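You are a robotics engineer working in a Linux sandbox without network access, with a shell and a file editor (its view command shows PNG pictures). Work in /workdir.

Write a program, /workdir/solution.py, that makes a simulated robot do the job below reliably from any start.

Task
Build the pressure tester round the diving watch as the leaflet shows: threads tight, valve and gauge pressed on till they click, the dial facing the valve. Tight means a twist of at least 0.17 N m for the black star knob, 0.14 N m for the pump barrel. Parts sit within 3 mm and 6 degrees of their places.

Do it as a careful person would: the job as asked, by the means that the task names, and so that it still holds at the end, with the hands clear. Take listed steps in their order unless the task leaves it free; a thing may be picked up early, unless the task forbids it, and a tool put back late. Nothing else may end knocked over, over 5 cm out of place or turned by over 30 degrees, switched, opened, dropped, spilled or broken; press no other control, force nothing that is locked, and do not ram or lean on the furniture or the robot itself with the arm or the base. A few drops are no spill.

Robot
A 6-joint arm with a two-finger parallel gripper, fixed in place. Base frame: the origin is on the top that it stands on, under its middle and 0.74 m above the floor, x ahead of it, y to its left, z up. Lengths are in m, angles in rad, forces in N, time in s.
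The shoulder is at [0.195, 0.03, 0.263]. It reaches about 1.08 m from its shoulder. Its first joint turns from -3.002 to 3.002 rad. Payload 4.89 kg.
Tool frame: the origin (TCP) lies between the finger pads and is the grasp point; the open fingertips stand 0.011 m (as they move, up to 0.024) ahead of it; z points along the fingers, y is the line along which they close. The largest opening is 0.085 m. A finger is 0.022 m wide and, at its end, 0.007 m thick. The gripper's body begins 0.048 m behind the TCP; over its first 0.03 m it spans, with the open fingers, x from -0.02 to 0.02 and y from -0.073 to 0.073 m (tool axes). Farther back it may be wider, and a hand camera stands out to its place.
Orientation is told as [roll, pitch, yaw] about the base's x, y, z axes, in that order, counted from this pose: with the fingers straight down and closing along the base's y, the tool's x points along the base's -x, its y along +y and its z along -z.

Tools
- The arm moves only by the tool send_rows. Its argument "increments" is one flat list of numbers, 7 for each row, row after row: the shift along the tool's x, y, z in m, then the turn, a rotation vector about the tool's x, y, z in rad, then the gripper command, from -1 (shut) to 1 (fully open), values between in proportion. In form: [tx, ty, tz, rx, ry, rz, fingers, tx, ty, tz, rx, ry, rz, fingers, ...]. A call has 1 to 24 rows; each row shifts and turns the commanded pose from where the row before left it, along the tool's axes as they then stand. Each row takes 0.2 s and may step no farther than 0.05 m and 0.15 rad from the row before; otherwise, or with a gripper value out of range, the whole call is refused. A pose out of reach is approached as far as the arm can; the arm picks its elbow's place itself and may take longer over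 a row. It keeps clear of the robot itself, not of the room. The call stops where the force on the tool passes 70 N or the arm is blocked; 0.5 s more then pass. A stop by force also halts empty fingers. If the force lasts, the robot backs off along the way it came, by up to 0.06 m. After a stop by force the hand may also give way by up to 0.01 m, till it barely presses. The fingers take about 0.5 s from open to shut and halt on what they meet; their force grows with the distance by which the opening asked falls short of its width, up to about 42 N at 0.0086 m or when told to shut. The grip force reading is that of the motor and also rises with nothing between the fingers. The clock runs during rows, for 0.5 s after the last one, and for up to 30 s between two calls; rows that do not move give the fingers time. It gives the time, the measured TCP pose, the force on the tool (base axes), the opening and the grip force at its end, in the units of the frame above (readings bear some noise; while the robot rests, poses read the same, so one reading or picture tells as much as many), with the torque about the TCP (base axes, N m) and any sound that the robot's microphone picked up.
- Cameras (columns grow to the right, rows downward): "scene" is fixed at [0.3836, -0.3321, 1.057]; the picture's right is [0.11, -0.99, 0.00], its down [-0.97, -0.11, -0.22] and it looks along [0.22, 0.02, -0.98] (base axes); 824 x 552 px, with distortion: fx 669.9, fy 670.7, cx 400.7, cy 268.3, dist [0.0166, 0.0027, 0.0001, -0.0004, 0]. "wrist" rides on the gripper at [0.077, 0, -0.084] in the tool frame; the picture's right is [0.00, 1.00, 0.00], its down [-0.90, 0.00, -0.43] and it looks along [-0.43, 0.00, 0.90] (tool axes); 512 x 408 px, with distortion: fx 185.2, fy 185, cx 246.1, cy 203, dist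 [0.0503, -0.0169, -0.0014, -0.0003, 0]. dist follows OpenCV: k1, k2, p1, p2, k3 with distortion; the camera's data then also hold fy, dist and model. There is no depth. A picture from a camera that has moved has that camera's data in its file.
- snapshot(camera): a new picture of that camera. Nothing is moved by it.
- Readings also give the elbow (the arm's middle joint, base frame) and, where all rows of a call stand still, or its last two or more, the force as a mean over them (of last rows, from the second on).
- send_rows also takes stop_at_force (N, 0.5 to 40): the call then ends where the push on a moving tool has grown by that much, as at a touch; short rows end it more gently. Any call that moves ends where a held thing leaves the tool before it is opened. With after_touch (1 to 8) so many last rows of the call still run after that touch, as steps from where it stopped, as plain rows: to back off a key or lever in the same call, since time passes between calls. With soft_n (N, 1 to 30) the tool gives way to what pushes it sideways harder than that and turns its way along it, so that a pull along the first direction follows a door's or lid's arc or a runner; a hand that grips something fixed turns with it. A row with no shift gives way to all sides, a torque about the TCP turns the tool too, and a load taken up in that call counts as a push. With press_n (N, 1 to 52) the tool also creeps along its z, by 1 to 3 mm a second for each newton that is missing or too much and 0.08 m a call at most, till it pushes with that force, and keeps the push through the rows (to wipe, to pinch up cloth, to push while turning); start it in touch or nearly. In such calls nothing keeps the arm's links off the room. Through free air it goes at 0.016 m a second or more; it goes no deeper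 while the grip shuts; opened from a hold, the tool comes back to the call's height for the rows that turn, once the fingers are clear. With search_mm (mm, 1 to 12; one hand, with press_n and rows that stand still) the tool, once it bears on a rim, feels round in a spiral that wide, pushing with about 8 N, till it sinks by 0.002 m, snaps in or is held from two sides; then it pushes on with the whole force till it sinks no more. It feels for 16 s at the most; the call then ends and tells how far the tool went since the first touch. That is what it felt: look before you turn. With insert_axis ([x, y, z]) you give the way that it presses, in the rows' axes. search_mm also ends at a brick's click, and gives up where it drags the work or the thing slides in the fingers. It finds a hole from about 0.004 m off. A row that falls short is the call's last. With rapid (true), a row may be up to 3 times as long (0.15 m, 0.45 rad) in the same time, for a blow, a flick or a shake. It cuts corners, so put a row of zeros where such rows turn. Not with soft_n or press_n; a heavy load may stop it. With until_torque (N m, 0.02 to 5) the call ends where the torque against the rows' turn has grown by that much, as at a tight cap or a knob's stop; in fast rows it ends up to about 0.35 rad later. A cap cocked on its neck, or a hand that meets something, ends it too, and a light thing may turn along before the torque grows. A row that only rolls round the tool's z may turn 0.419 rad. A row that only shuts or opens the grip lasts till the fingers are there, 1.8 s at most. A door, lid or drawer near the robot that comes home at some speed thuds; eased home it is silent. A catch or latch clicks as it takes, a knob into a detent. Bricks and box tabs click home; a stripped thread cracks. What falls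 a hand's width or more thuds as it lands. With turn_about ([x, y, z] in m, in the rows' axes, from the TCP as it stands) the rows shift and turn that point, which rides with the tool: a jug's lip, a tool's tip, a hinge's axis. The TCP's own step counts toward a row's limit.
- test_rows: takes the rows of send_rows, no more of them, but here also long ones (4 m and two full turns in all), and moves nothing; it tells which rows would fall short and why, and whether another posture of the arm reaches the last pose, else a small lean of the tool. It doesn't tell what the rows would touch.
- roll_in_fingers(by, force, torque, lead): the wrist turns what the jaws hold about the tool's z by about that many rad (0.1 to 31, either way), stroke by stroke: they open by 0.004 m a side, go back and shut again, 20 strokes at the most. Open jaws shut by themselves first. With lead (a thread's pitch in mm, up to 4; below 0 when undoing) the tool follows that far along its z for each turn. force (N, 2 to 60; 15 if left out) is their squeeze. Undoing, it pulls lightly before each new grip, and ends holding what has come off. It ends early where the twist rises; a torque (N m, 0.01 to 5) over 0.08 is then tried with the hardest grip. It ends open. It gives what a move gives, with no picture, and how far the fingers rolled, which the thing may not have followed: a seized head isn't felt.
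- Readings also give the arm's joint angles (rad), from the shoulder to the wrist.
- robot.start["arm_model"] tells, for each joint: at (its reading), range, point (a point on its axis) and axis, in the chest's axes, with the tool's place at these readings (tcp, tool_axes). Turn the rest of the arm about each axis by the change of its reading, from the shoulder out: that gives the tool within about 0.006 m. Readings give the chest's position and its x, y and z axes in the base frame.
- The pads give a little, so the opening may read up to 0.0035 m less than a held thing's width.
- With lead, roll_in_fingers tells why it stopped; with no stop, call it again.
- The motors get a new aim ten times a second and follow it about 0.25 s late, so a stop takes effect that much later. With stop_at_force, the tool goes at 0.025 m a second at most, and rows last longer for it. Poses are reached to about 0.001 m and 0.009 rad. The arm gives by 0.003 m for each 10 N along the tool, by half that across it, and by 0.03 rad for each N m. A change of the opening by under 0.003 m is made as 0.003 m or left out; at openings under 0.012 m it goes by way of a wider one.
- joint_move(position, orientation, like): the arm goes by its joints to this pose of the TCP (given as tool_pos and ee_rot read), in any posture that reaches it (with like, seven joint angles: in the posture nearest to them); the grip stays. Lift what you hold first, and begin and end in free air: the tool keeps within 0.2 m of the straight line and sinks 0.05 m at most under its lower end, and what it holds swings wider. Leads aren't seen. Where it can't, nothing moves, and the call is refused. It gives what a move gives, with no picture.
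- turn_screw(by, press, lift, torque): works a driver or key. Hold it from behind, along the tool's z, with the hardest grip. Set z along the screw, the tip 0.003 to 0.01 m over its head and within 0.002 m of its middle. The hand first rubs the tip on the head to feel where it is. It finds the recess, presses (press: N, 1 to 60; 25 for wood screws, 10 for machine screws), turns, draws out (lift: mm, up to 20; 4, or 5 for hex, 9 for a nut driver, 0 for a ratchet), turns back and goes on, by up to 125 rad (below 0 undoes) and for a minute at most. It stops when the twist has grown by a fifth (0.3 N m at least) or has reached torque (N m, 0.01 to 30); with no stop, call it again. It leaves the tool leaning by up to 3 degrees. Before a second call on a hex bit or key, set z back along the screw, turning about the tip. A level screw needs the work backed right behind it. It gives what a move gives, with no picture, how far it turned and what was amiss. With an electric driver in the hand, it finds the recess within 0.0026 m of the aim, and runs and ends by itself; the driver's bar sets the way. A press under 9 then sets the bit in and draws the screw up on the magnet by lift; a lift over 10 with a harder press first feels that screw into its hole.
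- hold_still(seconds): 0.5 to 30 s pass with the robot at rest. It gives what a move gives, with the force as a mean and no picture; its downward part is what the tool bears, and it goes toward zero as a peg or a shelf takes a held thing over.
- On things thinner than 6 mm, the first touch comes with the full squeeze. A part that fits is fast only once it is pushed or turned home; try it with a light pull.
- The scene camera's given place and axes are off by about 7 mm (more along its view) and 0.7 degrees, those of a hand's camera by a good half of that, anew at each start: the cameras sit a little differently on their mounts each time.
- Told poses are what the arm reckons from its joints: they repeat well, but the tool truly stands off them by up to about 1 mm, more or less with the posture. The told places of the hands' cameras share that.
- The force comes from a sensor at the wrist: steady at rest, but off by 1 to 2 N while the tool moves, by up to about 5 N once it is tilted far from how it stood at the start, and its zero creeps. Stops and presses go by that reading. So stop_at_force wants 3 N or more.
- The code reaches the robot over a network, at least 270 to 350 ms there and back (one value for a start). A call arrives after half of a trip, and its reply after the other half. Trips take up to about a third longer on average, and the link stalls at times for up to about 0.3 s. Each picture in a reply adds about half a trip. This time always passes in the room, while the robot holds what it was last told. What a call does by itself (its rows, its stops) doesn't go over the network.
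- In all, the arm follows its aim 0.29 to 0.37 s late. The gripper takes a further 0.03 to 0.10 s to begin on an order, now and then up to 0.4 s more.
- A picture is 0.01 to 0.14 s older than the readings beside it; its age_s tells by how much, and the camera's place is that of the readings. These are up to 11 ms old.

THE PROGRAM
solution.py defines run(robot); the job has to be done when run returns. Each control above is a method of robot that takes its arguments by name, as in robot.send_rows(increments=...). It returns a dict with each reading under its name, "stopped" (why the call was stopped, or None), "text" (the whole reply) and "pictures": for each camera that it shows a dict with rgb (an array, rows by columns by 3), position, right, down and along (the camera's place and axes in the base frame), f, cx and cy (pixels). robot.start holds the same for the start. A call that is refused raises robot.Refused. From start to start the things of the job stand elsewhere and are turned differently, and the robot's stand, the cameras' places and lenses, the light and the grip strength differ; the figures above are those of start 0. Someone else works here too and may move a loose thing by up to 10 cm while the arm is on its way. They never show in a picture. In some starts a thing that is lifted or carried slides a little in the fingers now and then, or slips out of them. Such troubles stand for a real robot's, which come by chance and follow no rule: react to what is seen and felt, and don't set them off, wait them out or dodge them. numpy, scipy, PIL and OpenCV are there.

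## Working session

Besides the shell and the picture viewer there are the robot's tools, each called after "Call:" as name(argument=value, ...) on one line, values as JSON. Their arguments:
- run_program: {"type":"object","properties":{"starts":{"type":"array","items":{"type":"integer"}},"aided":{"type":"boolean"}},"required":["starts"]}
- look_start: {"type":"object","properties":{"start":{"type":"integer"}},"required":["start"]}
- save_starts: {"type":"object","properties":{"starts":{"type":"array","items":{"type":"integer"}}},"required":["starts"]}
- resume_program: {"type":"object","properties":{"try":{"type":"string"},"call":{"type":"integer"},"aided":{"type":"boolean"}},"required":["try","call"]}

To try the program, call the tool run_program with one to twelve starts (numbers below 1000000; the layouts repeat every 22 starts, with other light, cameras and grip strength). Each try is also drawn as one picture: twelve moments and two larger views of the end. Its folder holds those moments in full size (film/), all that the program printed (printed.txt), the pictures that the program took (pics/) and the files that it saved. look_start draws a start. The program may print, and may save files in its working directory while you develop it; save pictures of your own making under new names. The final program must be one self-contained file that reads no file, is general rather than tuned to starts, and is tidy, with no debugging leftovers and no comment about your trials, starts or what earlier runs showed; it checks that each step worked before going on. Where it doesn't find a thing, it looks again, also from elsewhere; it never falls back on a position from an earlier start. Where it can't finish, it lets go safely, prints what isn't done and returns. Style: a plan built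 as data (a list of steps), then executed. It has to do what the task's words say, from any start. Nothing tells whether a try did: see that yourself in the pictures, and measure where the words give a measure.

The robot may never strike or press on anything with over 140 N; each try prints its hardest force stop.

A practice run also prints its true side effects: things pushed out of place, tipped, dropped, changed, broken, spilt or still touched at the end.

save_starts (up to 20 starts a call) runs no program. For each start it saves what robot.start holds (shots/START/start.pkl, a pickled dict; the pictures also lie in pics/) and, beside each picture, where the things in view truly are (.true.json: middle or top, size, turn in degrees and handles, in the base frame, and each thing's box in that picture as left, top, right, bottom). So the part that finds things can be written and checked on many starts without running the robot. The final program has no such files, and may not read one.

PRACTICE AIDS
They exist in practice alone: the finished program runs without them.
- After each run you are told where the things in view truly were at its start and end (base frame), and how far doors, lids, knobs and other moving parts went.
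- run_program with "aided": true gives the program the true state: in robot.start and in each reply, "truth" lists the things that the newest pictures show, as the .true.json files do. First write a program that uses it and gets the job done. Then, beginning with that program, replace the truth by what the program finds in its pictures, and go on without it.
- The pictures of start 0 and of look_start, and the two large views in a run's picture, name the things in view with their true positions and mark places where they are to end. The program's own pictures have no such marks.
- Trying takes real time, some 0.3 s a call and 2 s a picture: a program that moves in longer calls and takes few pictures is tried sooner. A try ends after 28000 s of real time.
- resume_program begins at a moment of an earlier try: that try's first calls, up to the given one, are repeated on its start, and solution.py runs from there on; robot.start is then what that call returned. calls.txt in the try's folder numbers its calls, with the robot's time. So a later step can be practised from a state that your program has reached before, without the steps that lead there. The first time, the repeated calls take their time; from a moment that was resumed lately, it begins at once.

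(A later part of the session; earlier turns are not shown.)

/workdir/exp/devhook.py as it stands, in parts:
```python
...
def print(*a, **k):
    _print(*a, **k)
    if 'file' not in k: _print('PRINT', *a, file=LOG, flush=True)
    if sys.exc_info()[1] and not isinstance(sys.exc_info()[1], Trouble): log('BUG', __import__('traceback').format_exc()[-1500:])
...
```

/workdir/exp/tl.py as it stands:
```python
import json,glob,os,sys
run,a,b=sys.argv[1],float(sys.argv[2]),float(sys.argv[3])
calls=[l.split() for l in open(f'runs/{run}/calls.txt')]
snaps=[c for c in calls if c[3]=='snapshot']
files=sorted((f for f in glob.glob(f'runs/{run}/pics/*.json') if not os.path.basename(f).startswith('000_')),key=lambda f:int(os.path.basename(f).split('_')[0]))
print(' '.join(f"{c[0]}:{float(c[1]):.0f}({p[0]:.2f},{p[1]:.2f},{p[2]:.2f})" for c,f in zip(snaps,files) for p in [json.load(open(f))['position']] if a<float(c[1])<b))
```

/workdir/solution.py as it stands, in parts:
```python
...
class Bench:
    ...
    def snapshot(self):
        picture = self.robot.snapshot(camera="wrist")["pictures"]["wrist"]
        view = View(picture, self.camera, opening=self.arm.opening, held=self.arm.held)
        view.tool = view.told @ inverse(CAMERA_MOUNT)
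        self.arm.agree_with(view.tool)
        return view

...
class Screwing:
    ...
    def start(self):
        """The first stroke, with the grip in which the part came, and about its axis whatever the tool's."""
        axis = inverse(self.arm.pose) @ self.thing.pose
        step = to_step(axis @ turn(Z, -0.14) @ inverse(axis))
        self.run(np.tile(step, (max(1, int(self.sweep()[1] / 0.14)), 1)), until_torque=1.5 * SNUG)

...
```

Call:
run_program(starts=[320,321,322,323,324,325,326,327,328,329], aided=false)

```text
start 320: the program ran to its end; ended at 2084 s after 1047 calls; force stops 0; side effects: none; picture: runs/050_start320/film.png
truly, at the start (base frame, m): tester base middle [0.246, -0.468, 0.067], turned -90.0 degrees; black seal ring middle [0.207, -0.185, 0.019], turned -86.0 degrees; watch stand middle [0.329, -0.253, 0.028], turned -29.0 degrees; diving watch middle [0.361, -0.348, 0.007], turned 5.0 degrees; clear cylinder middle [0.427, -0.18, 0.048], turned -142.0 degrees; orange lip seal middle [0.191, -0.294, 0.014], turned 134.0 degrees; chamber lid middle [0.199, -0.688, 0.025], turned -164.0 degrees; pump plunger middle [0.245, -0.799, 0.053], turned -176.0 degrees; black star knob middle [0.09, -0.503, 0.008], turned -132.0 degrees; black star knob middle [0.36, -0.563, 0.016], turned 2.0 degrees; black star knob middle [0.416, -0.396, 0.008], turned -107.0 degrees; pressure gauge middle [0.456, -0.809, 0.01], turned 132.0 degrees; red bleed valve middle [0.182, -0.803, 0.015], turned -34.0 degrees; pump barrel middle [0.09, -0.683, 0.017], turned 57.0 degrees; knob board middle [0.369, -0.531, 0.004], turned -86.0 degrees; seal board middle [0.305, -0.233, 0.01], turned -86.0 degrees
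truly, at the end (base frame, m): tester base middle [0.247, -0.466, 0.067], turned -89.0 degrees; black seal ring middle [0.249, -0.436, 0.024], turned -85.0 degrees; watch stand middle [0.249, -0.436, 0.044], turned 16.0 degrees; diving watch middle [0.247, -0.436, 0.067], turned 91.0 degrees; clear cylinder middle [0.248, -0.436, 0.067], turned 159.0 degrees; chamber lid middle [0.26, -0.436, 0.13], turned -90.0 degrees; pump plunger middle [0.25, -0.533, 0.092], turned -120.0 degrees; black star knob middle [0.225, -0.396, 0.129], turned -117.0 degrees; black star knob middle [0.294, -0.435, 0.129], turned 158.0 degrees; black star knob middle [0.226, -0.476, 0.129], turned 159.0 degrees; pressure gauge middle [0.249, -0.436, 0.171], turned -89.0 degrees; red bleed valve middle [0.223, -0.436, 0.136], turned 32.0 degrees; pump barrel middle [0.249, -0.534, 0.071], turned -28.0 degrees; knob board middle [0.369, -0.531, 0.004], turned -86.0 degrees; pump board middle [0.251, -0.736, 0.022], turned -90.0 degrees; pressure tester leaflet middle [0.581, -0.48, 0.133], turned -90.0 degrees
screw the pump barrel onto its stud: the part slipped out of the fingers

start 321: the program ran to its end; ended at 2354 s after 1177 calls; force stops 0; side effects: none; picture: runs/050_start321/film.png
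truly, at the start (base frame, m): tester base middle [0.237, -0.58, 0.067], turned -90.0 degrees; black seal ring middle [0.089, -0.248, 0.019], turned -95.0 degrees; watch stand middle [0.119, -0.596, 0.02], turned 44.0 degrees; diving watch middle [0.157, -0.33, 0.017], turned -64.0 degrees; clear cylinder middle [0.42, -0.442, 0.044], turned 98.0 degrees; orange lip seal middle [0.437, -0.319, 0.006], turned 124.0 degrees; chamber lid middle [0.197, -0.889, 0.025], turned -127.0 degrees; pump plunger middle [0.306, -0.891, 0.015], turned 134.0 degrees; black star knob middle [0.116, -0.505, 0.008], turned -49.0 degrees; black star knob middle [0.345, -0.678, 0.008], turned -155.0 degrees; black star knob middle [0.324, -0.631, 0.008], turned 10.0 degrees; pressure gauge middle [0.074, -0.752, 0.01], turned 37.0 degrees; red bleed valve middle [0.297, -0.802, 0.015], turned 65.0 degrees; pump barrel middle [0.469, -0.885, 0.013], turned -36.0 degrees
truly, at the end (base frame, m): tester base middle [0.237, -0.579, 0.067], turned -90.0 degrees; black seal ring middle [0.239, -0.548, 0.024], turned -12.0 degrees; watch stand middle [0.239, -0.549, 0.044], turned 68.0 degrees; diving watch middle [0.238, -0.549, 0.067], turned 90.0 degrees; clear cylinder middle [0.239, -0.549, 0.067], turned -127.0 degrees; chamber lid middle [0.25, -0.549, 0.13], turned -90.0 degrees; pump plunger middle [0.239, -0.647, 0.092], turned -50.0 degrees; black star knob middle [0.216, -0.509, 0.129], turned -59.0 degrees; black star knob middle [0.216, -0.589, 0.129], turned 117.0 degrees; black star knob middle [0.285, -0.549, 0.129], turned 180.0 degrees; pressure gauge middle [0.239, -0.549, 0.171], turned -89.0 degrees; red bleed valve middle [0.213, -0.549, 0.136], turned -81.0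 degrees; pump barrel middle [0.239, -0.647, 0.071], turned 120.0 degrees; pump board middle [0.305, -0.804, 0.022], turned -90.0 degrees; knob board middle [0.388, -0.542, 0.004], turned -87.0 degrees; pressure tester leaflet middle [0.577, -0.601, 0.133], turned -91.0 degrees
slide the plunger into the barrel: the pump plunger does not sit right

start 322: the program ran to its end; ended at 2324 s after 1154 calls; force stops 0; side effects: none; picture: runs/050_start322/film.png
truly, at the start (base frame, m): tester base middle [0.237, -0.48, 0.067], turned -90.0 degrees; black seal ring middle [0.222, -0.21, 0.019], turned -90.0 degrees; watch stand middle [0.119, -0.497, 0.02], turned -34.0 degrees; diving watch middle [0.338, -0.184, 0.015], turned -36.0 degrees; clear cylinder middle [0.413, -0.363, 0.048], turned -43.0 degrees; orange lip seal middle [0.083, -0.374, 0.006], turned -99.0 degrees; chamber lid middle [0.245, -0.704, 0.034], turned 59.0 degrees; pump plunger middle [0.368, -0.77, 0.053], turned 118.0 degrees; black star knob middle [0.449, -0.51, 0.008], turned 102.0 degrees; black star knob middle [0.455, -0.441, 0.008], turned 86.0 degrees; black star knob middle [0.079, -0.645, 0.008], turned 17.0 degrees; pressure gauge middle [0.485, -0.786, 0.01], turned -103.0 degrees; red bleed valve middle [0.425, -0.723, 0.015], turned -173.0 degrees; pump barrel middle [0.35, -0.47, 0.016], turned -171.0 degrees; pressure tester leaflet middle [0.581, -0.48, 0.133], turned -90.0 degrees; knob board middle [0.39, -0.48, 0.004], turned -94.0 degrees
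truly, at the end (base frame, m): tester base middle [0.238, -0.479, 0.067], turned -90.0 degrees; black seal ring middle [0.24, -0.449, 0.024], turned -25.0 degrees; clear cylinder middle [0.24, -0.449, 0.067], turned 32.0 degrees; chamber lid middle [0.252, -0.45, 0.13], turned -90.0 degrees; pump plunger middle [0.24, -0.548, 0.092], turned 59.0 degrees; black star knob middle [0.286, -0.449, 0.129], turned -154.0 degrees; black star knob middle [0.217, -0.41, 0.129], turned -28.0 degrees; black star knob middle [0.217, -0.489, 0.129], turned 105.0 degrees; pressure gauge middle [0.24, -0.45, 0.171], turned -90.0 degrees; red bleed valve middle [0.214, -0.45, 0.137], turned -105.0 degrees; pump barrel middle [0.24, -0.547, 0.071], turned -90.0 degrees; pump board middle [0.305, -0.704, 0.022], turned -90.0 degrees; knob board middle [0.388, -0.481, 0.004], turned -92.0 degrees; pressure tester leaflet middle [0.581, -0.48, 0.133], turned -90.0 degrees; seal board middle [0.317, -0.265, 0.01], turned -90.0 degrees; fourth wheel middle [0.288, -0.898, 0.029], turned -90.0 degrees
run knob 3 down its rod: the part slipped out of the fingers
press the valve on: the part slipped out of the fingers

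start 323: the program ran to its end; ended at 2228 s after 1123 calls; force stops 0; side effects: none; picture: runs/050_start323/film.png
truly, at the start (base frame, m): tester base middle [0.237, -0.48, 0.067], turned -90.0 degrees; black seal ring middle [0.216, -0.205, 0.019], turned -91.0 degrees; watch stand middle [0.078, -0.448, 0.02], turned -61.0 degrees; diving watch middle [0.335, -0.502, 0.011], turned -172.0 degrees; clear cylinder middle [0.35, -0.108, 0.04], turned -20.0 degrees; orange lip seal middle [0.087, -0.289, 0.006], turned 163.0 degrees; chamber lid middle [0.145, -0.651, 0.023], turned 100.0 degrees; pump plunger middle [0.259, -0.662, 0.053], turned 163.0 degrees; black star knob middle [0.349, -0.439, 0.016], turned 88.0 degrees; black star knob middle [0.449, -0.396, 0.008], turned 10.0 degrees; black star knob middle [0.45, -0.483, 0.008], turned -23.0 degrees; pressure gauge middle [0.405, -0.69, 0.018], turned 7.0 degrees; red bleed valve middle [0.482, -0.748, 0.007], turned 69.0 degrees; pump barrel middle [0.346, -0.831, 0.012], turned -107.0 degrees; seal board middle [0.311, -0.261, 0.01], turned -91.0 degrees; pressure tester leaflet middle [0.581, -0.48, 0.133], turned -90.0 degrees
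truly, at the end (base frame, m): tester base middle [0.237, -0.479, 0.067], turned -90.0 degrees; black seal ring middle [0.239, -0.45, 0.024], turned -75.0 degrees; clear cylinder middle [0.24, -0.45, 0.067], turned 10.0 degrees; chamber lid middle [0.251, -0.45, 0.13], turned -90.0 degrees; pump plunger middle [0.238, -0.547, 0.092], turned 44.0 degrees; black star knob middle [0.285, -0.45, 0.129], turned -105.0 degrees; black star knob middle [0.216, -0.489, 0.129], turned 159.0 degrees; black star knob middle [0.216, -0.41, 0.129], turned -55.0 degrees; pressure gauge middle [0.24, -0.45, 0.171], turned -90.0 degrees; red bleed valve middle [0.214, -0.449, 0.137], turned -106.0 degrees; pump barrel middle [0.238, -0.547, 0.071], turned 180.0 degrees; pump board middle [0.305, -0.704, 0.022], turned -90.0 degrees; knob board middle [0.373, -0.477, 0.004], turned -86.0 degrees; pressure tester leaflet middle [0.581, -0.48, 0.133], turned -90.0 degrees; seal board middle [0.311, -0.26, 0.01], turned -91.0 degrees; escape wheel middle [0.352, -0.898, 0.029], turned -90.0 degrees

start 324: the program ran to its end; ended at 2481 s after 1164 calls; force stops 0; side effects: none; picture: runs/050_start324/film.png
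truly, at the start (base frame, m): tester base middle [0.578, -0.244, 0.067], turned -46.0 degrees; black seal ring middle [0.361, -0.064, 0.019], turned -45.0 degrees; watch stand middle [0.534, -0.074, 0.028], turned 56.0 degrees; diving watch middle [0.398, 0.078, 0.007], turned 3.0 degrees; clear cylinder middle [0.387, -0.291, 0.04], turned 107.0 degrees; orange lip seal middle [0.479, -0.134, 0.014], turned -139.0 degrees; chamber lid middle [0.81, -0.432, 0.025], turned 71.0 degrees; pump plunger middle [0.843, -0.248, 0.053], turned -147.0 degrees; black star knob middle [0.474, -0.342, 0.008], turned -4.0 degrees; black star knob middle [0.759, -0.137, 0.008], turned -23.0 degrees; black star knob middle [0.726, -0.098, 0.008], turned -165.0 degrees; pressure gauge middle [0.813, -0.29, 0.018], turned 148.0 degrees; red bleed valve middle [0.678, -0.485, 0.007], turned -99.0 degrees; pump barrel middle [0.976, -0.294, 0.017], turned -71.0 degrees; seal board middle [0.467, -0.036, 0.01], turned -45.0 degrees; pressure tester leaflet middle [0.821, 0.0, 0.133], turned -45.0 degrees
truly, at the end (base frame, m): tester base middle [0.577, -0.244, 0.067], turned -46.0 degrees; black seal ring middle [0.558, -0.221, 0.024], turned 44.0 degrees; clear cylinder middle [0.557, -0.221, 0.067], turned 4.0 degrees; chamber lid middle [0.566, -0.213, 0.13], turned -46.0 degrees; pump plunger middle [0.625, -0.291, 0.092], turned -28.0 degrees; black star knob middle [0.591, -0.189, 0.129], turned 57.0 degrees; black star knob middle [0.569, -0.266, 0.129], turned -37.0 degrees; black star knob middle [0.513, -0.209, 0.129], turned -46.0 degrees; pressure gauge middle [0.558, -0.221, 0.171], turned -46.0 degrees; red bleed valve middle [0.54, -0.239, 0.136], turned -137.0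 degrees; pump barrel middle [0.626, -0.291, 0.071], turned -33.0 degrees; pump board middle [0.793, -0.335, 0.022], turned -48.0 degrees; knob board middle [0.672, -0.148, 0.004], turned -45.0 degrees; pressure tester leaflet middle [0.821, 0.0, 0.133], turned -45.0 degrees; seal board middle [0.467, -0.036, 0.01], turned -45.0 degrees; fourth wheel middle [0.909, -0.502, 0.029], turned -45.0 degrees
lower the lid over the rods: the part slipped out of the fingers
have the pump barrel within reach: the pump barrel has been moved

start 325: the program ran to its end; ended at 2289 s after 1115 calls; force stops 0; side effects: none; picture: runs/050_start325/film.png
truly, at the start (base frame, m): tester base middle [0.507, -0.172, 0.067], turned -45.0 degrees; black seal ring middle [0.226, -0.026, 0.019], turned -55.0 degrees; watch stand middle [0.449, -0.307, 0.02], turned -84.0 degrees; diving watch middle [0.404, 0.067, 0.015], turned 169.0 degrees; clear cylinder middle [0.432, -0.019, 0.048], turned -75.0 degrees; orange lip seal middle [0.322, -0.272, 0.006], turned 81.0 degrees; chamber lid middle [0.632, -0.434, 0.022], turned 158.0 degrees; pump plunger middle [0.657, -0.047, 0.045], turned 12.0 degrees; black star knob middle [0.548, 0.039, 0.008], turned -137.0 degrees; black star knob middle [0.62, -0.011, 0.008], turned -131.0 degrees; black star knob middle [0.872, -0.187, 0.008], turned -174.0 degrees; pressure gauge middle [0.754, -0.397, 0.015], turned -170.0 degrees; red bleed valve middle [0.722, -0.089, 0.007], turned -164.0 degrees; pump barrel middle [0.639, -0.127, 0.019], turned -62.0 degrees; pressure tester leaflet middle [0.751, 0.075, 0.133], turned -44.0 degrees; knob board middle [0.601, -0.078, 0.004], turned -45.0 degrees
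truly, at the end (base frame, m): tester base middle [0.504, -0.171, 0.067], turned -46.0 degrees; black seal ring middle [0.485, -0.148, 0.024], turned -144.0 degrees; diving watch middle [0.484, -0.149, 0.067], turned 135.0 degrees; clear cylinder middle [0.485, -0.148, 0.067], turned 73.0 degrees; chamber lid middle [0.493, -0.14, 0.13], turned -46.0 degrees; pump plunger middle [0.553, -0.218, 0.092], turned 41.0 degrees; black star knob middle [0.441, -0.136, 0.129], turned 49.0 degrees; black star knob middle [0.518, -0.116, 0.129], turned 99.0 degrees; black star knob middle [0.496, -0.193, 0.129], turned 133.0 degrees; pressure gauge middle [0.485, -0.148, 0.171], turned -46.0 degrees; red bleed valve middle [0.466, -0.166, 0.136], turned 92.0 degrees; pump barrel middle [0.553, -0.218, 0.071], turned 61.0 degrees; knob board middle [0.601, -0.078, 0.004], turned -45.0 degrees; pump board middle [0.713, -0.282, 0.022], turned -45.0 degrees; pressure tester leaflet middle [0.751, 0.075, 0.133], turned -44.0 degrees; seal board middle [0.335, -0.016, 0.01], turned -55.0 degrees

start 326: the program ran to its end; ended at 2162 s after 1046 calls; force stops 0; side effects: none; picture: runs/050_start326/film.png
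truly, at the start (base frame, m): tester base middle [0.204, -0.574, 0.067], turned -27.0 degrees; black seal ring middle [0.21, -0.301, 0.019], turned -90.0 degrees; watch stand middle [0.301, -0.297, 0.028], turned -25.0 degrees; diving watch middle [0.301, -0.205, 0.007], turned 56.0 degrees; clear cylinder middle [0.422, -0.309, 0.048], turned -32.0 degrees; orange lip seal middle [0.22, -0.411, 0.014], turned -179.0 degrees; chamber lid middle [0.148, -0.757, 0.023], turned -74.0 degrees; pump plunger middle [0.299, -0.917, 0.045], turned -23.0 degrees; black star knob middle [0.456, -0.678, 0.008], turned 103.0 degrees; black star knob middle [0.443, -0.618, 0.008], turned 72.0 degrees; black star knob middle [0.365, -0.666, 0.016], turned -20.0 degrees; pressure gauge middle [0.327, -0.836, 0.018], turned 54.0 degrees; red bleed valve middle [0.233, -0.883, 0.015], turned 86.0 degrees; pump barrel middle [0.453, -0.496, 0.013], turned 166.0 degrees; seal board middle [0.305, -0.356, 0.01], turned -90.0 degrees; wiring chart middle [0.449, 0.195, 0.133], turned -90.0 degrees
truly, at the end (base frame, m): tester base middle [0.205, -0.572, 0.067], turned -26.0 degrees; black seal ring middle [0.179, -0.557, 0.024], turned -177.0 degrees; clear cylinder middle [0.178, -0.557, 0.067], turned 167.0 degrees; chamber lid middle [0.184, -0.546, 0.13], turned -26.0 degrees; pump plunger middle [0.267, -0.599, 0.092], turned -138.0 degrees; black star knob middle [0.204, -0.595, 0.129], turned -21.0 degrees; black star knob middle [0.133, -0.56, 0.129], turned 157.0 degrees; black star knob middle [0.198, -0.516, 0.129], turned -167.0 degrees; pressure gauge middle [0.179, -0.557, 0.171], turned -25.0 degrees; red bleed valve middle [0.168, -0.58, 0.136], turned -28.0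 degrees; pump barrel middle [0.267, -0.6, 0.071], turned 134.0 degrees; knob board middle [0.37, -0.58, 0.004], turned -90.0 degrees; seal board middle [0.305, -0.356, 0.01], turned -90.0 degrees; pressure tester leaflet middle [0.581, -0.58, 0.133], turned -90.0 degrees; pump board middle [0.305, -0.804, 0.022], turned -90.0 degrees

start 327: the program ran to its end; ended at 2327 s after 1109 calls; force stops 0; side effects: none; picture: runs/050_start327/film.png
truly, at the start (base frame, m): tester base middle [0.591, -0.251, 0.067], turned -46.0 degrees; black seal ring middle [0.336, -0.021, 0.019], turned -47.0 degrees; watch stand middle [0.497, -0.07, 0.028], turned 166.0 degrees; diving watch middle [0.438, 0.023, 0.016], turned 175.0 degrees; clear cylinder middle [0.386, -0.193, 0.04], turned 46.0 degrees; orange lip seal middle [0.427, -0.306, 0.006], turned 62.0 degrees; chamber lid middle [0.776, -0.472, 0.025], turned 38.0 degrees; pump plunger middle [0.637, -0.145, 0.053], turned -52.0 degrees; black star knob middle [0.629, -0.001, 0.008], turned 95.0 degrees; black star knob middle [0.69, -0.065, 0.008], turned -36.0 degrees; black star knob middle [0.472, -0.372, 0.008], turned 70.0 degrees; pressure gauge middle [0.77, -0.174, 0.01], turned -137.0 degrees; red bleed valve middle [0.532, -0.382, 0.007], turned 28.0 degrees; pump barrel middle [0.846, -0.313, 0.021], turned -96.0 degrees; seal board middle [0.443, 0.004, 0.01], turned -47.0 degrees; pressure tester leaflet middle [0.813, 0.013, 0.133], turned -45.0 degrees
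truly, at the end (base frame, m): tester base middle [0.59, -0.25, 0.067], turned -46.0 degrees; black seal ring middle [0.571, -0.227, 0.024], turned 44.0 degrees; watch stand middle [0.571, -0.228, 0.044], turned 89.0 degrees; diving watch middle [0.57, -0.229, 0.067], turned 132.0 degrees; clear cylinder middle [0.571, -0.228, 0.067], turned -149.0 degrees; chamber lid middle [0.579, -0.219, 0.13], turned -46.0 degrees; pump plunger middle [0.639, -0.298, 0.092], turned -160.0 degrees; black star knob middle [0.582, -0.272, 0.129], turned 45.0 degrees; black star knob middle [0.604, -0.195, 0.129], turned -172.0 degrees; pressure gauge middle [0.571, -0.227, 0.171], turned -46.0 degrees; red bleed valve middle [0.552, -0.245, 0.136], turned -104.0 degrees; pump barrel middle [0.639, -0.298, 0.071], turned -113.0 degrees; knob board middle [0.675, -0.151, 0.004], turned -53.0 degrees; pump board middle [0.786, -0.384, 0.022], turned -45.0 degrees; pressure tester leaflet middle [0.813, 0.013, 0.133], turned -45.0 degrees; fourth wheel middle [0.909, -0.502, 0.029], turned -45.0 degrees

start 328: the program ran to its end; ended at 2608 s after 1370 calls; force stops 0; side effects: none; picture: runs/050_start328/film.png
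truly, at the start (base frame, m): tester base middle [0.237, -0.43, 0.067], turned -90.0 degrees; black seal ring middle [0.215, -0.132, 0.019], turned -86.0 degrees; watch stand middle [0.386, -0.23, 0.028], turned 133.0 degrees; diving watch middle [0.434, -0.115, 0.015], turned 25.0 degrees; clear cylinder middle [0.022, -0.298, 0.04], turned -156.0 degrees; orange lip seal middle [0.222, -0.233, 0.014], turned -86.0 degrees; chamber lid middle [0.378, -0.361, 0.025], turned 105.0 degrees; pump plunger middle [0.362, -0.603, 0.053], turned -159.0 degrees; black star knob middle [0.451, -0.514, 0.008], turned -24.0 degrees; black star knob middle [0.106, -0.377, 0.008], turned -179.0 degrees; black star knob middle [0.437, -0.456, 0.008], turned 150.0 degrees; pressure gauge middle [0.09, -0.583, 0.01], turned -139.0 degrees; red bleed valve middle [0.482, -0.692, 0.007], turned -92.0 degrees; pump barrel middle [0.367, -0.658, 0.021], turned -179.0 degrees; knob board middle [0.37, -0.43, 0.004], turned -90.0 degrees; pump board middle [0.305, -0.654, 0.022], turned -90.0 degrees
truly, at the end (base frame, m): tester base middle [0.237, -0.428, 0.067], turned -91.0 degrees; black seal ring middle [0.24, -0.398, 0.024], turned 4.0 degrees; clear cylinder middle [0.24, -0.398, 0.067], turned -112.0 degrees; chamber lid middle [0.251, -0.399, 0.13], turned -91.0 degrees; pump plunger middle [0.362, -0.603, 0.053], turned -159.0 degrees; black star knob middle [0.216, -0.438, 0.129], turned 121.0 degrees; black star knob middle [0.286, -0.399, 0.129], turned 20.0 degrees; black star knob middle [0.217, -0.358, 0.129], turned -81.0 degrees; pressure gauge middle [0.09, -0.583, 0.01], turned -139.0 degrees; red bleed valve middle [0.214, -0.398, 0.136], turned 43.0 degrees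; pump barrel middle [0.367, -0.658, 0.021], turned -179.0 degrees; knob board middle [0.37, -0.43, 0.004], turned -90.0 degrees; seal board middle [0.314, -0.181, 0.01], turned -86.0 degrees; pump board middle [0.305, -0.654, 0.022], turned -90.0 degrees; pressure tester leaflet middle [0.581, -0.43, 0.133], turned -90.0 degrees
press the valve on: the red bleed valve does not click
press the valve on: the red bleed valve does not click
press the valve on: the red bleed valve is stuck
press the valve on: the red bleed valve does not click
press the valve on: the red bleed valve is stuck
press the valve on: the red bleed valve does not click
press the valve on: the red bleed valve is stuck
press the valve on: the red bleed valve does not click
press the valve on: the red bleed valve is stuck
press the valve on: the red bleed valve does not click
press the valve on: the red bleed valve is stuck
press the valve on: the red bleed valve does not click
Not done: press the valve on; have the pump barrel within reach; have the plunger within reach; press the gauge on, its dial facing the valve; screw the pump barrel onto its stud; tighten the pump barrel; check that the pump barrel is down; slide the plunger into the barrel

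start 329: the program ran to its end; ended at 2379 s after 1163 calls; force stops 0; side effects: none; picture: runs/050_start329/film.png
truly, at the start (base frame, m): tester base middle [0.237, -0.48, 0.067], turned -90.0 degrees; black seal ring middle [0.185, -0.143, 0.019], turned -90.0 degrees; watch stand middle [0.312, -0.175, 0.028], turned -105.0 degrees; diving watch middle [0.114, -0.362, 0.007], turned 49.0 degrees; clear cylinder middle [0.203, -0.24, 0.048], turned -4.0 degrees; orange lip seal middle [0.414, -0.158, 0.014], turned 22.0 degrees; chamber lid middle [0.374, -0.791, 0.026], turned 129.0 degrees; pump plunger middle [0.446, -0.469, 0.045], turned -113.0 degrees; black star knob middle [0.43, -0.639, 0.008], turned -35.0 degrees; black star knob middle [0.325, -0.481, 0.008], turned -164.0 degrees; black star knob middle [0.424, -0.372, 0.008], turned 29.0 degrees; pressure gauge middle [0.099, -0.48, 0.01], turned 154.0 degrees; red bleed valve middle [0.312, -0.687, 0.015], turned -166.0 degrees; pump barrel middle [0.392, -0.466, 0.019], turned -130.0 degrees; pump board middle [0.223, -0.721, 0.022], turned -79.0 degrees
truly, at the end (base frame, m): tester base middle [0.237, -0.48, 0.067], turned -90.0 degrees; black seal ring middle [0.239, -0.45, 0.024], turned -51.0 degrees; watch stand middle [0.239, -0.45, 0.044], turned -60.0 degrees; diving watch middle [0.237, -0.45, 0.067], turned 90.0 degrees; clear cylinder middle [0.239, -0.449, 0.067], turned -64.0 degrees; chamber lid middle [0.251, -0.45, 0.13], turned -90.0 degrees; pump plunger middle [0.239, -0.547, 0.092], turned -23.0 degrees; black star knob middle [0.216, -0.489, 0.129], turned -131.0 degrees; black star knob middle [0.285, -0.45, 0.129], turned 140.0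 degrees; black star knob middle [0.216, -0.41, 0.129], turned 17.0 degrees; pressure gauge middle [0.239, -0.45, 0.171], turned -90.0 degrees; red bleed valve middle [0.213, -0.45, 0.136], turned -19.0 degrees; pump barrel middle [0.239, -0.548, 0.071], turned -140.0 degrees; knob board middle [0.37, -0.48, 0.004], turned -90.0 degrees; pump board middle [0.223, -0.721, 0.022], turned -79.0 degrees; pressure tester leaflet middle [0.581, -0.48, 0.133], turned -90.0 degrees
```

```bash
cd /workdir; head -5 runs/050_start328/calls.txt | cut -c1-300; grep -n -i "click\|snap[^s]\|heard" runs/050_start328/calls.txt | head; python3 exp/tl.py 050_start328 1400 2000; grep -h "heard" runs/049_*/log.txt | sed "s/.*'heard'/heard/" | cut -c1-90 | sort | uniq -c | sort -rn | head -20
```

```text
1 0.2 s snapshot
2 3.2 s send_rows
3 3.6 s snapshot
4 6.6 s send_rows
5 6.9 s snapshot
711:1403(0.27,-0.41,0.26) 735:1437(0.29,-0.33,0.24) 743:1449(0.36,-0.42,0.26) 758:1469(0.21,-0.41,0.24) 763:1475(0.22,-0.40,0.29) 765:1480(0.35,-0.29,0.26) 767:1484(0.39,-0.46,0.26) 769:1487(0.32,-0.42,0.26) 771:1492(0.22,-0.29,0.29) 773:1497(0.11,-0.42,0.26) 775:1500(0.18,-0.50,0.29) 777:1505(0.16,-0.33,0.26) 779:1510(0.32,-0.38,0.26) 781:1513(0.31,-0.36,0.29) 783:1518(0.15,-0.34,0.26) 785:1522(0.19,-0.50,0.26) 787:1526(0.48,-0.76,0.15) 789:1531(0.37,-0.69,0.12) 791:1535(0.48,-0.63,0.15) 794:1555(0.48,-0.60,0.16) 804:1569(0.48,-0.60,0.16) 807:1580(0.48,-0.16,0.14) 818:1596(0.45,-0.18,0.16) 821:1604(0.34,-0.24,0.16) 823:1608(0.34,-0.12,0.13) 826:1615(0.52,-0.15,0.13) 836:1629(0.50,-0.15,0.13) 839:1638(0.40,-0.22,0.17) 850:1656(0.36,-0.11,0.16) 853:1664(0.42,-0.22,0.16) 855:1668(0.30,-0.21,0.13) 858:1676(0.45,-0.11,0.18) 866:1687(0.45,-0.11,0.18) 869:1695(0.15,-0.36,0.29) 872:1699(0.15,-0.36,0.26) 882:1712(0.15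,-0.36,0.24) 889:1722(0.16,-0.37,0.30) 891:1727(0.32,-0.34,0.27) 893:1731(0.28,-0.50,0.27) 910:1761(0.15,-0.40,0.30) 912:1766(0.27,-0.29,0.27) 914:1770(0.32,-0.46,0.27) 930:1800(0.15,-0.40,0.30) 932:1805(0.27,-0.29,0.27) 934:1809(0.32,-0.46,0.27) 937:1813(0.27,-0.43,0.28) 939:1818(0.22,-0.29,0.25) 941:1823(0.11,-0.40,0.25) 943:1826(0.16,-0.43,0.30) 945:1831(0.21,-0.28,0.27) 947:1835(0.33,-0.40,0.27) 963:1863(0.15,-0.40,0.30) 965:1868(0.27,-0.29,0.27) 967:1872(0.32,-0.46,0.27) 980:1897(0.15,-0.40,0.30) 982:1902(0.27,-0.30,0.27) 984:1906(0.32,-0.46,0.27) 987:1910(0.27,-0.43,0.28) 989:1916(0.21,-0.29,0.25) 991:1920(0.11,-0.40,0.25) 995:1930(0.29,-0.40,0.29) 1011:1952(0.28,-0.40,0.28) 1014:1960(0.15,-0.40,0.28) 1016:1964(0.21,-0.29,0.25) 1018:1967(0.21,-0.33,0.30) 1020:1972(0.11,-0.46,0.27) 1023:1981(0.32,-0.46,0.27)
     20 heard: 'snap'}
      2 heard: 'thud'}
```

View /workdir/runs/050_start328/film.png

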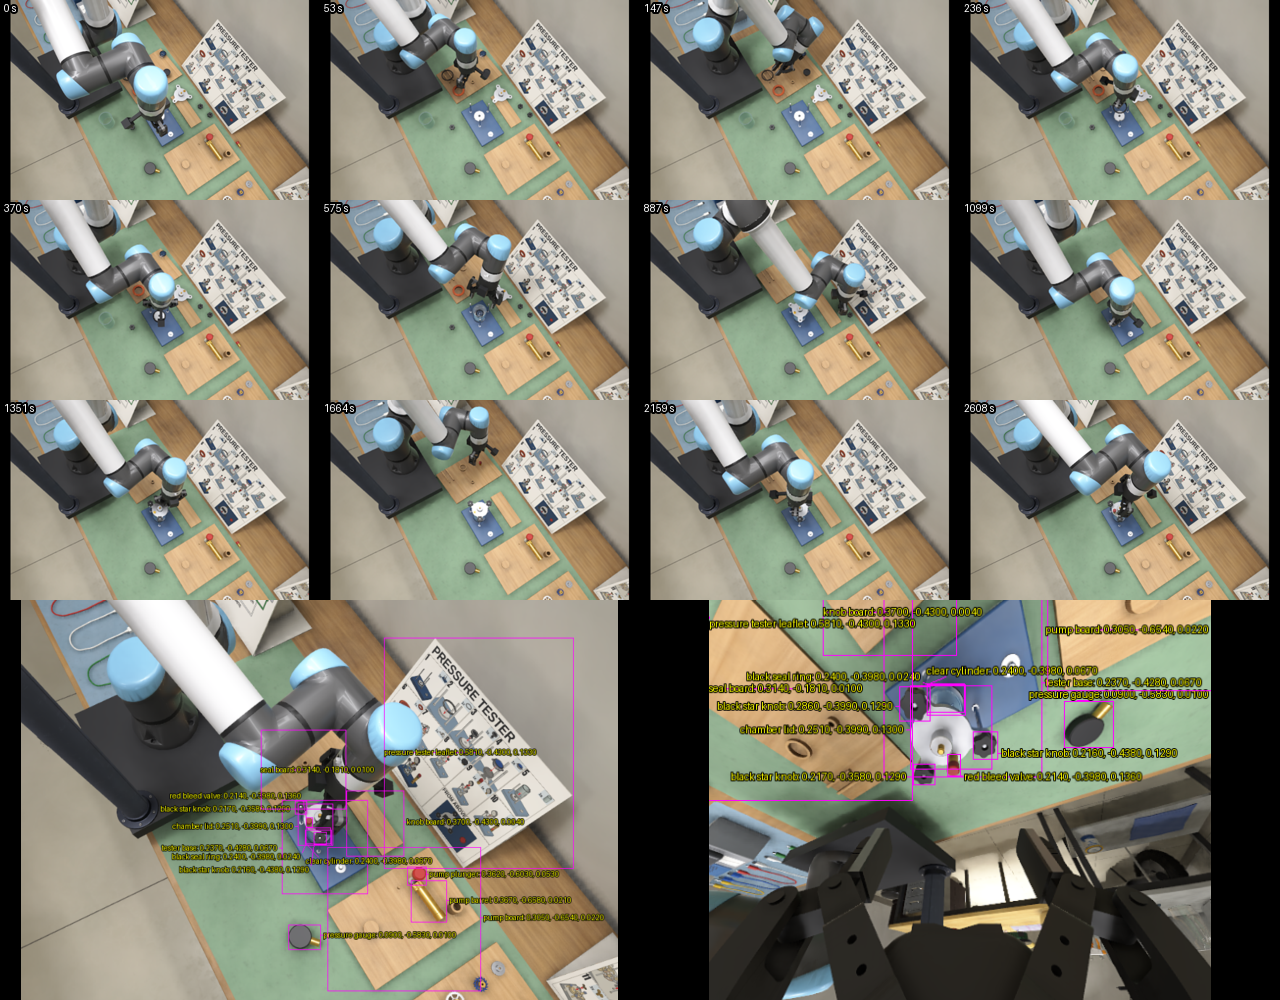

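```bash
cd /workdir; sed -n 869,935p runs/050_start328/calls.txt | tr '\n' ';' | sed 's/send_rows/r/g;s/ s / /g'; echo; grep -B6 -A4 "heard': 'snap" runs/049_start45/log.txt | cut -c1-170; for s in 35 310 314 315 317 319 9 31 53 45; do grep -A1 "heard': 'snap" runs/049_start$s/log.txt | grep -v "heard\|^--" | cut -c1-12 | tr '\n' ' '; echo; done
cat > exp/probe13.py <<'E'
def run(robot):
    print({k: v for k, v in robot.start.items() if k not in ('pictures', 'truth')})
    r = robot.snapshot(camera='wrist')
    print({k: v for k, v in r.items() if k not in ('pictures', 'truth')})
    r = robot.send_rows(increments=[0, 0, 0, 0, 0, 0, -1])
    print({k: v for k, v in r.items() if k not in ('pictures', 'truth')})
E
cp exp/probe13.py solution.py
```

```text
869 1695.2 snapshot;870 1696.7 r;871 1699.0 r;872 1699.4 snapshot;873 1700.8 r;874 1702.0 r;875 1703.3 r;876 1704.7 r;877 1706.0 r;878 1708.1 r;879 1709.4 r;880 1710.7 r;881 1712.2 r;882 1712.5 snapshot;883 1713.8 r;884 1715.9 r;885 1717.4 r;886 1718.5 r;887 1720.0 r;888 1721.5 r;889 1721.8 snapshot;890 1726.5 r;891 1726.8 snapshot;892 1730.7 r;893 1731.0 snapshot;894 1733.3 r;895 1739.1 r;896 1741.8 r;897 1743.1 r;898 1744.3 r;899 1745.7 r;900 1747.0 r;901 1748.6 r;902 1750.8 r;903 1752.9 r;904 1754.2 r;905 1755.2 r;906 1756.8 r;907 1757.8 r;908 1759.5 r;909 1761.0 r;910 1761.4 snapshot;911 1766.0 r;912 1766.4 snapshot;913 1770.2 r;914 1770.5 snapshot;915 1772.8 r;916 1778.5 r;917 1780.7 r;918 1782.0 r;919 1783.3 r;920 1784.6 r;921 1785.9 r;922 1787.4 r;923 1789.9 r;924 1792.4 r;925 1793.7 r;926 1795.1 r;927 1796.3 r;928 1797.8 r;929 1799.3 r;930 1799.6 snapshot;931 1804.3 r;932 1804.6 snapshot;933 1808.5 r;934 1808.7 snapshot;935 1810.7 r;
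790 send 10  t1622 [ 214.5 -549.3  207.2] F [ 0.6 -1.7  0.2] T [0.23, 0.12, 0.02] o 0.0 41.3  
791 send 2  t1624 [ 214.6 -549.7  197.9] F [ 0.6 -1.6  0.8] T [0.22, 0.13, 0.03] o 0.0 41.7  
792 send 2  t1625 [ 214.6 -549.6  197.8] F [ 0.6 -1.6  0.8] T [0.21, 0.13, 0.03] o 0.0 42.3  
793 send 3 {'stop_at_force': 5} t1627 [ 214.6 -549.4  181.1] F [ 0.3 -1.7  0.6] T [0.24, 0.09, 0.03] o 0.0 41.6  
794 send 16 {'stop_at_force': 5} t1629 [ 214.7 -549.8  177.4] F [ 0.7 -1.4  1.5] T [0.2, 0.13, 0.04] o 0.0 41.8 stopped in row 8: the force on the tool chang 
> push
795 send 6  t1631 [ 214.4 -550.   172.5] F [ 0.8  1.4 17.5] T [0.32, 0.12, 0.02] o 0.0 41.5  {'heard': 'snap'}
pushed 40 [ 214.1 -549.3  172.7] [ 0.2  3.  16.7] 1
> push
796 send 4  t1633 [ 214.4 -550.   172.4] F [ 0.5  2.7 33.1] T [0.41, 0.12, 0.02] o 0.0 42.1  
pushed 40 [ 214.1 -549.3  172.6] [-0.1  4.3 32.3] 1
--
874 send 2  t1792 [ 259.3 -549.8  186.5] F [ 1.1  2.  11.4] T [0.24, 0.2, -0.19] o 49.9 50.9  
pushed 20 [ 259.  -548.9  186.6] [ 2.4  3.  12.7] 1
> push
875 send 2  t1794 [ 259.4 -549.8  186.3] F [ 1.9  2.4 19.8] T [0.28, 0.28, -0.23] o 49.9 51.6  
pushed 28 [ 259.1 -548.9  186.4] [ 3.2  3.4 21.1] 1
> push
876 send 2  t1795 [ 259.9 -550.   185.2] F [ 3.6  0.7 24.4] T [0.36, 0.41, -0.24] o 49.9 51.5  {'heard': 'snap'}
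pushed 36 [ 259.6 -549.1  185.3] [ 4.9  1.7 25.7] 2
> look
877 snap 171
in hand [-0.1  0.  -0. ] [-0.  0.  0.] [0.39, 0.43] err [-0.   1.   0.3] tilt 0.7 true 0
pushed 40 [  pushed 36 [  
pushed 28 [  pushed 28 [  
pushed 28 [  pushed 28 [  
pushed 28 [  pushed 28 [  
pushed 28 [7 pushed 36 [7 
pushed 28 [  pushed 44 [  
pushed 28 [7 pushed 44 [7 
pushed 40 [7 pushed 28 [7 
pushed 28 [7 pushed 36 [7 
pushed 40 [  pushed 36 [  
```

Call:
resume_program(try="050_start328", call=882, aided=true)

```text
start 328: the program ran to its end; ended at 1714 s after 2 calls; force stops 0; side effects: pt valve is still touched; picture: runs/051_start328/film.png
truly, at the start (base frame, m): tester base middle [0.237, -0.43, 0.067], turned -90.0 degrees; black seal ring middle [0.215, -0.132, 0.019], turned -86.0 degrees; watch stand middle [0.386, -0.23, 0.028], turned 133.0 degrees; diving watch middle [0.434, -0.115, 0.015], turned 25.0 degrees; clear cylinder middle [0.022, -0.298, 0.04], turned -156.0 degrees; orange lip seal middle [0.222, -0.233, 0.014], turned -86.0 degrees; chamber lid middle [0.378, -0.361, 0.025], turned 105.0 degrees; pump plunger middle [0.362, -0.603, 0.053], turned -159.0 degrees; black star knob middle [0.451, -0.514, 0.008], turned -24.0 degrees; black star knob middle [0.106, -0.377, 0.008], turned -179.0 degrees; black star knob middle [0.437, -0.456, 0.008], turned 150.0 degrees; pressure gauge middle [0.09, -0.583, 0.01], turned -139.0 degrees; red bleed valve middle [0.482, -0.692, 0.007], turned -92.0 degrees; pump barrel middle [0.367, -0.658, 0.021], turned -179.0 degrees; knob board middle [0.37, -0.43, 0.004], turned -90.0 degrees; pump board middle [0.305, -0.654, 0.022], turned -90.0 degrees
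truly, at the end (base frame, m): tester base middle [0.237, -0.428, 0.067], turned -90.0 degrees; black seal ring middle [0.24, -0.398, 0.024], turned 4.0 degrees; watch stand middle [0.24, -0.398, 0.044], turned -18.0 degrees; diving watch middle [0.239, -0.399, 0.067], turned 89.0 degrees; clear cylinder middle [0.24, -0.398, 0.067], turned -112.0 degrees; chamber lid middle [0.251, -0.399, 0.13], turned -91.0 degrees; pump plunger middle [0.362, -0.603, 0.053], turned -159.0 degrees; black star knob middle [0.216, -0.438, 0.129], turned 121.0 degrees; black star knob middle [0.286, -0.399, 0.129], turned 20.0 degrees; black star knob middle [0.217, -0.358, 0.129], turned -80.0 degrees; pressure gauge middle [0.09, -0.583, 0.01], turned -139.0 degrees; red bleed valve middle [0.214, -0.398, 0.136], turned 42.0 degrees; pump barrel middle [0.367, -0.658, 0.021], turned -179.0 degrees; knob board middle [0.37, -0.43, 0.004], turned -90.0 degrees; seal board middle [0.314, -0.181, 0.01], turned -86.0 degrees; pump board middle [0.305, -0.654, 0.022], turned -90.0 degrees
{'stopped': None, 'text': 'taken', 'clock': 1712.5, 'tool_pos': [0.2139, -0.3983, 0.1582], 'ee_rot': [0.014, 0.023, -0.534], 'wrist_force': [1.6, -0.5, 9.4], 'torque': [0.01, -0.2, 0.03], 'opening': 0.014, 'gripper_force': 28.7, 'joint angles': [-1.515, 0.098, 0.0, 2.281, 2.354, 1.581, -0.981], 'elbow': [0.069, -0.041, 0.6859], 'chest position': [-0.0, -0.0, 0.2628], 'chest axes': [[1.0, 0.0, 0.0001], [0.0, 1.0, -0.0001], [-0.0001, 0.0001, 1.0]], 'heard': 'snap', 'taken': '', 'arm_model': {'at': [-1.63921, -0.02251, 0.0, 1.9319, 1.90922, 1.5701, -1.63747], 'range': [[-2.96706, 2.96706], [-1.65806, 1.95477], [0.0, 0.0], [0.03491, 2.86234], [-1.15192, 4.76475], [-2.96706, 2.96706], [-3.05433, 3.05433]], 'point':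 [[0.06, 0.0, 0.0], [0.1977, -0.0094, 0.0], [0.1977, -0.0094, 0.0], [0.0676, 0.0091, 0.4249], [0.0424, -0.3598, 0.2947], [0.1691, -0.3685, 0.2947], [0.1623, -0.4682, 0.1947]], 'axis': [[0.0, 0.0, 1.0], [0.9977, -0.0684, 0.0], [0.0, 0.0, 0.0], [0.9977, -0.0684, 0.0], [-0.9977, 0.0684, 0.0], [0.0684, 0.9977, 0.0001], [0.0007, 0.0001, -1.0]], 'slides': [False, False, False, False, False, False, False], 'tcp': [0.1624, -0.4682, 0.0527], 'tool_axes': [[-1.0, 0.0018, -0.0007], [0.0018, 1.0, 0.0001], [0.0007, 0.0001, -1.0]]}}
{'stopped': None, 'text': 'taken', 'taken': ''}
{'stopped': None, 'text': "clock: 1714.2\ntool_pos: [0.2139, -0.3983, 0.1581]\nee_rot: [0.014, 0.023, -0.534]\nwrist_force: [1.3, -0.4, 9.7]\nmean force: [1.46, -0.37, 9.79]\ntorque: [0.04, -0.24, 0.02]\nopening: 0.014\ngripper_force: 29.2\njoint angles: [-1.515, 0.098, 0.0, 2.281, 2.354, 1.583, -0.979]\nelbow: [0.069, -0.041, 0.6859]\njoints allow a turn about the tool's z of: [4.014, -1.92]\nchest position: [-0.0, -0.0, 0.2628]\nchest axes: [[1.0, 0.0, 0.0001], [0.0, 1.0, -0.0001], [-0.0001, 0.0001, 1.0]]", 'clock': 1714.2, 'tool_pos': [0.2139, -0.3983, 0.1581], 'ee_rot': [0.014, 0.023, -0.534], 'wrist_force': [1.3, -0.4, 9.7], 'mean force': [1.46, -0.37, 9.79], 'torque': [0.04, -0.24, 0.02], 'opening': 0.014, 'gripper_force': 29.2, 'joint angles': [-1.515, 0.098, 0.0, 2.281, 2.354, 1.583, -0.979], 'elbow': [0.069, -0.041, 0.6859], "joints allow a turn about the tool's z of": [4.014, -1.92], 'chest position': [-0.0, -0.0, 0.2628], 'chest axes': [[1.0, 0.0, 0.0001], [0.0, 1.0, -0.0001], [-0.0001, 0.0001, 1.0]]}
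```

```bash
cd /workdir; cat > exp/probe13.py <<'E'
def run(robot):
    print('start', robot.start.get('heard'), robot.start['wrist_force'], robot.start['tool_pos'])
    r = robot.snapshot(camera='wrist')
    print({k: v for k, v in r.items() if k not in ('pictures', 'truth')})
    r = robot.send_rows(increments=[0, 0, 0, 0, 0, 0, -1])
    print('next', r.get('heard'), r['wrist_force'], r['tool_pos'])
E
cp exp/probe13.py solution.py
```

```text
(no output)
```

Call:
resume_program(try="050_start328", call=881, aided=true)

```text
start 328: the program ran to its end; ended at 1714 s after 2 calls; force stops 0; side effects: pt valve is still touched; picture: runs/052_start328/film.png
truly, at the start (base frame, m): tester base middle [0.237, -0.43, 0.067], turned -90.0 degrees; black seal ring middle [0.215, -0.132, 0.019], turned -86.0 degrees; watch stand middle [0.386, -0.23, 0.028], turned 133.0 degrees; diving watch middle [0.434, -0.115, 0.015], turned 25.0 degrees; clear cylinder middle [0.022, -0.298, 0.04], turned -156.0 degrees; orange lip seal middle [0.222, -0.233, 0.014], turned -86.0 degrees; chamber lid middle [0.378, -0.361, 0.025], turned 105.0 degrees; pump plunger middle [0.362, -0.603, 0.053], turned -159.0 degrees; black star knob middle [0.451, -0.514, 0.008], turned -24.0 degrees; black star knob middle [0.106, -0.377, 0.008], turned -179.0 degrees; black star knob middle [0.437, -0.456, 0.008], turned 150.0 degrees; pressure gauge middle [0.09, -0.583, 0.01], turned -139.0 degrees; red bleed valve middle [0.482, -0.692, 0.007], turned -92.0 degrees; pump barrel middle [0.367, -0.658, 0.021], turned -179.0 degrees; knob board middle [0.37, -0.43, 0.004], turned -90.0 degrees; pump board middle [0.305, -0.654, 0.022], turned -90.0 degrees
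truly, at the end (base frame, m): tester base middle [0.237, -0.428, 0.067], turned -90.0 degrees; black seal ring middle [0.24, -0.398, 0.024], turned 4.0 degrees; watch stand middle [0.24, -0.398, 0.044], turned -18.0 degrees; diving watch middle [0.239, -0.399, 0.067], turned 89.0 degrees; clear cylinder middle [0.24, -0.398, 0.067], turned -112.0 degrees; chamber lid middle [0.251, -0.399, 0.13], turned -91.0 degrees; pump plunger middle [0.362, -0.603, 0.053], turned -159.0 degrees; black star knob middle [0.216, -0.438, 0.129], turned 121.0 degrees; black star knob middle [0.286, -0.399, 0.129], turned 20.0 degrees; black star knob middle [0.217, -0.358, 0.129], turned -80.0 degrees; pressure gauge middle [0.09, -0.583, 0.01], turned -139.0 degrees; red bleed valve middle [0.214, -0.398, 0.136], turned 42.0 degrees; pump barrel middle [0.367, -0.658, 0.021], turned -179.0 degrees; knob board middle [0.37, -0.43, 0.004], turned -90.0 degrees; seal board middle [0.314, -0.181, 0.01], turned -86.0 degrees; pump board middle [0.305, -0.654, 0.022], turned -90.0 degrees
start None [0.8, 2.4, 19.2] [0.2138, -0.3986, 0.1615]
{'stopped': None, 'text': 'taken', 'taken': ''}
next None [1.4, -0.3, 9.8] [0.2139, -0.3984, 0.1581]
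```

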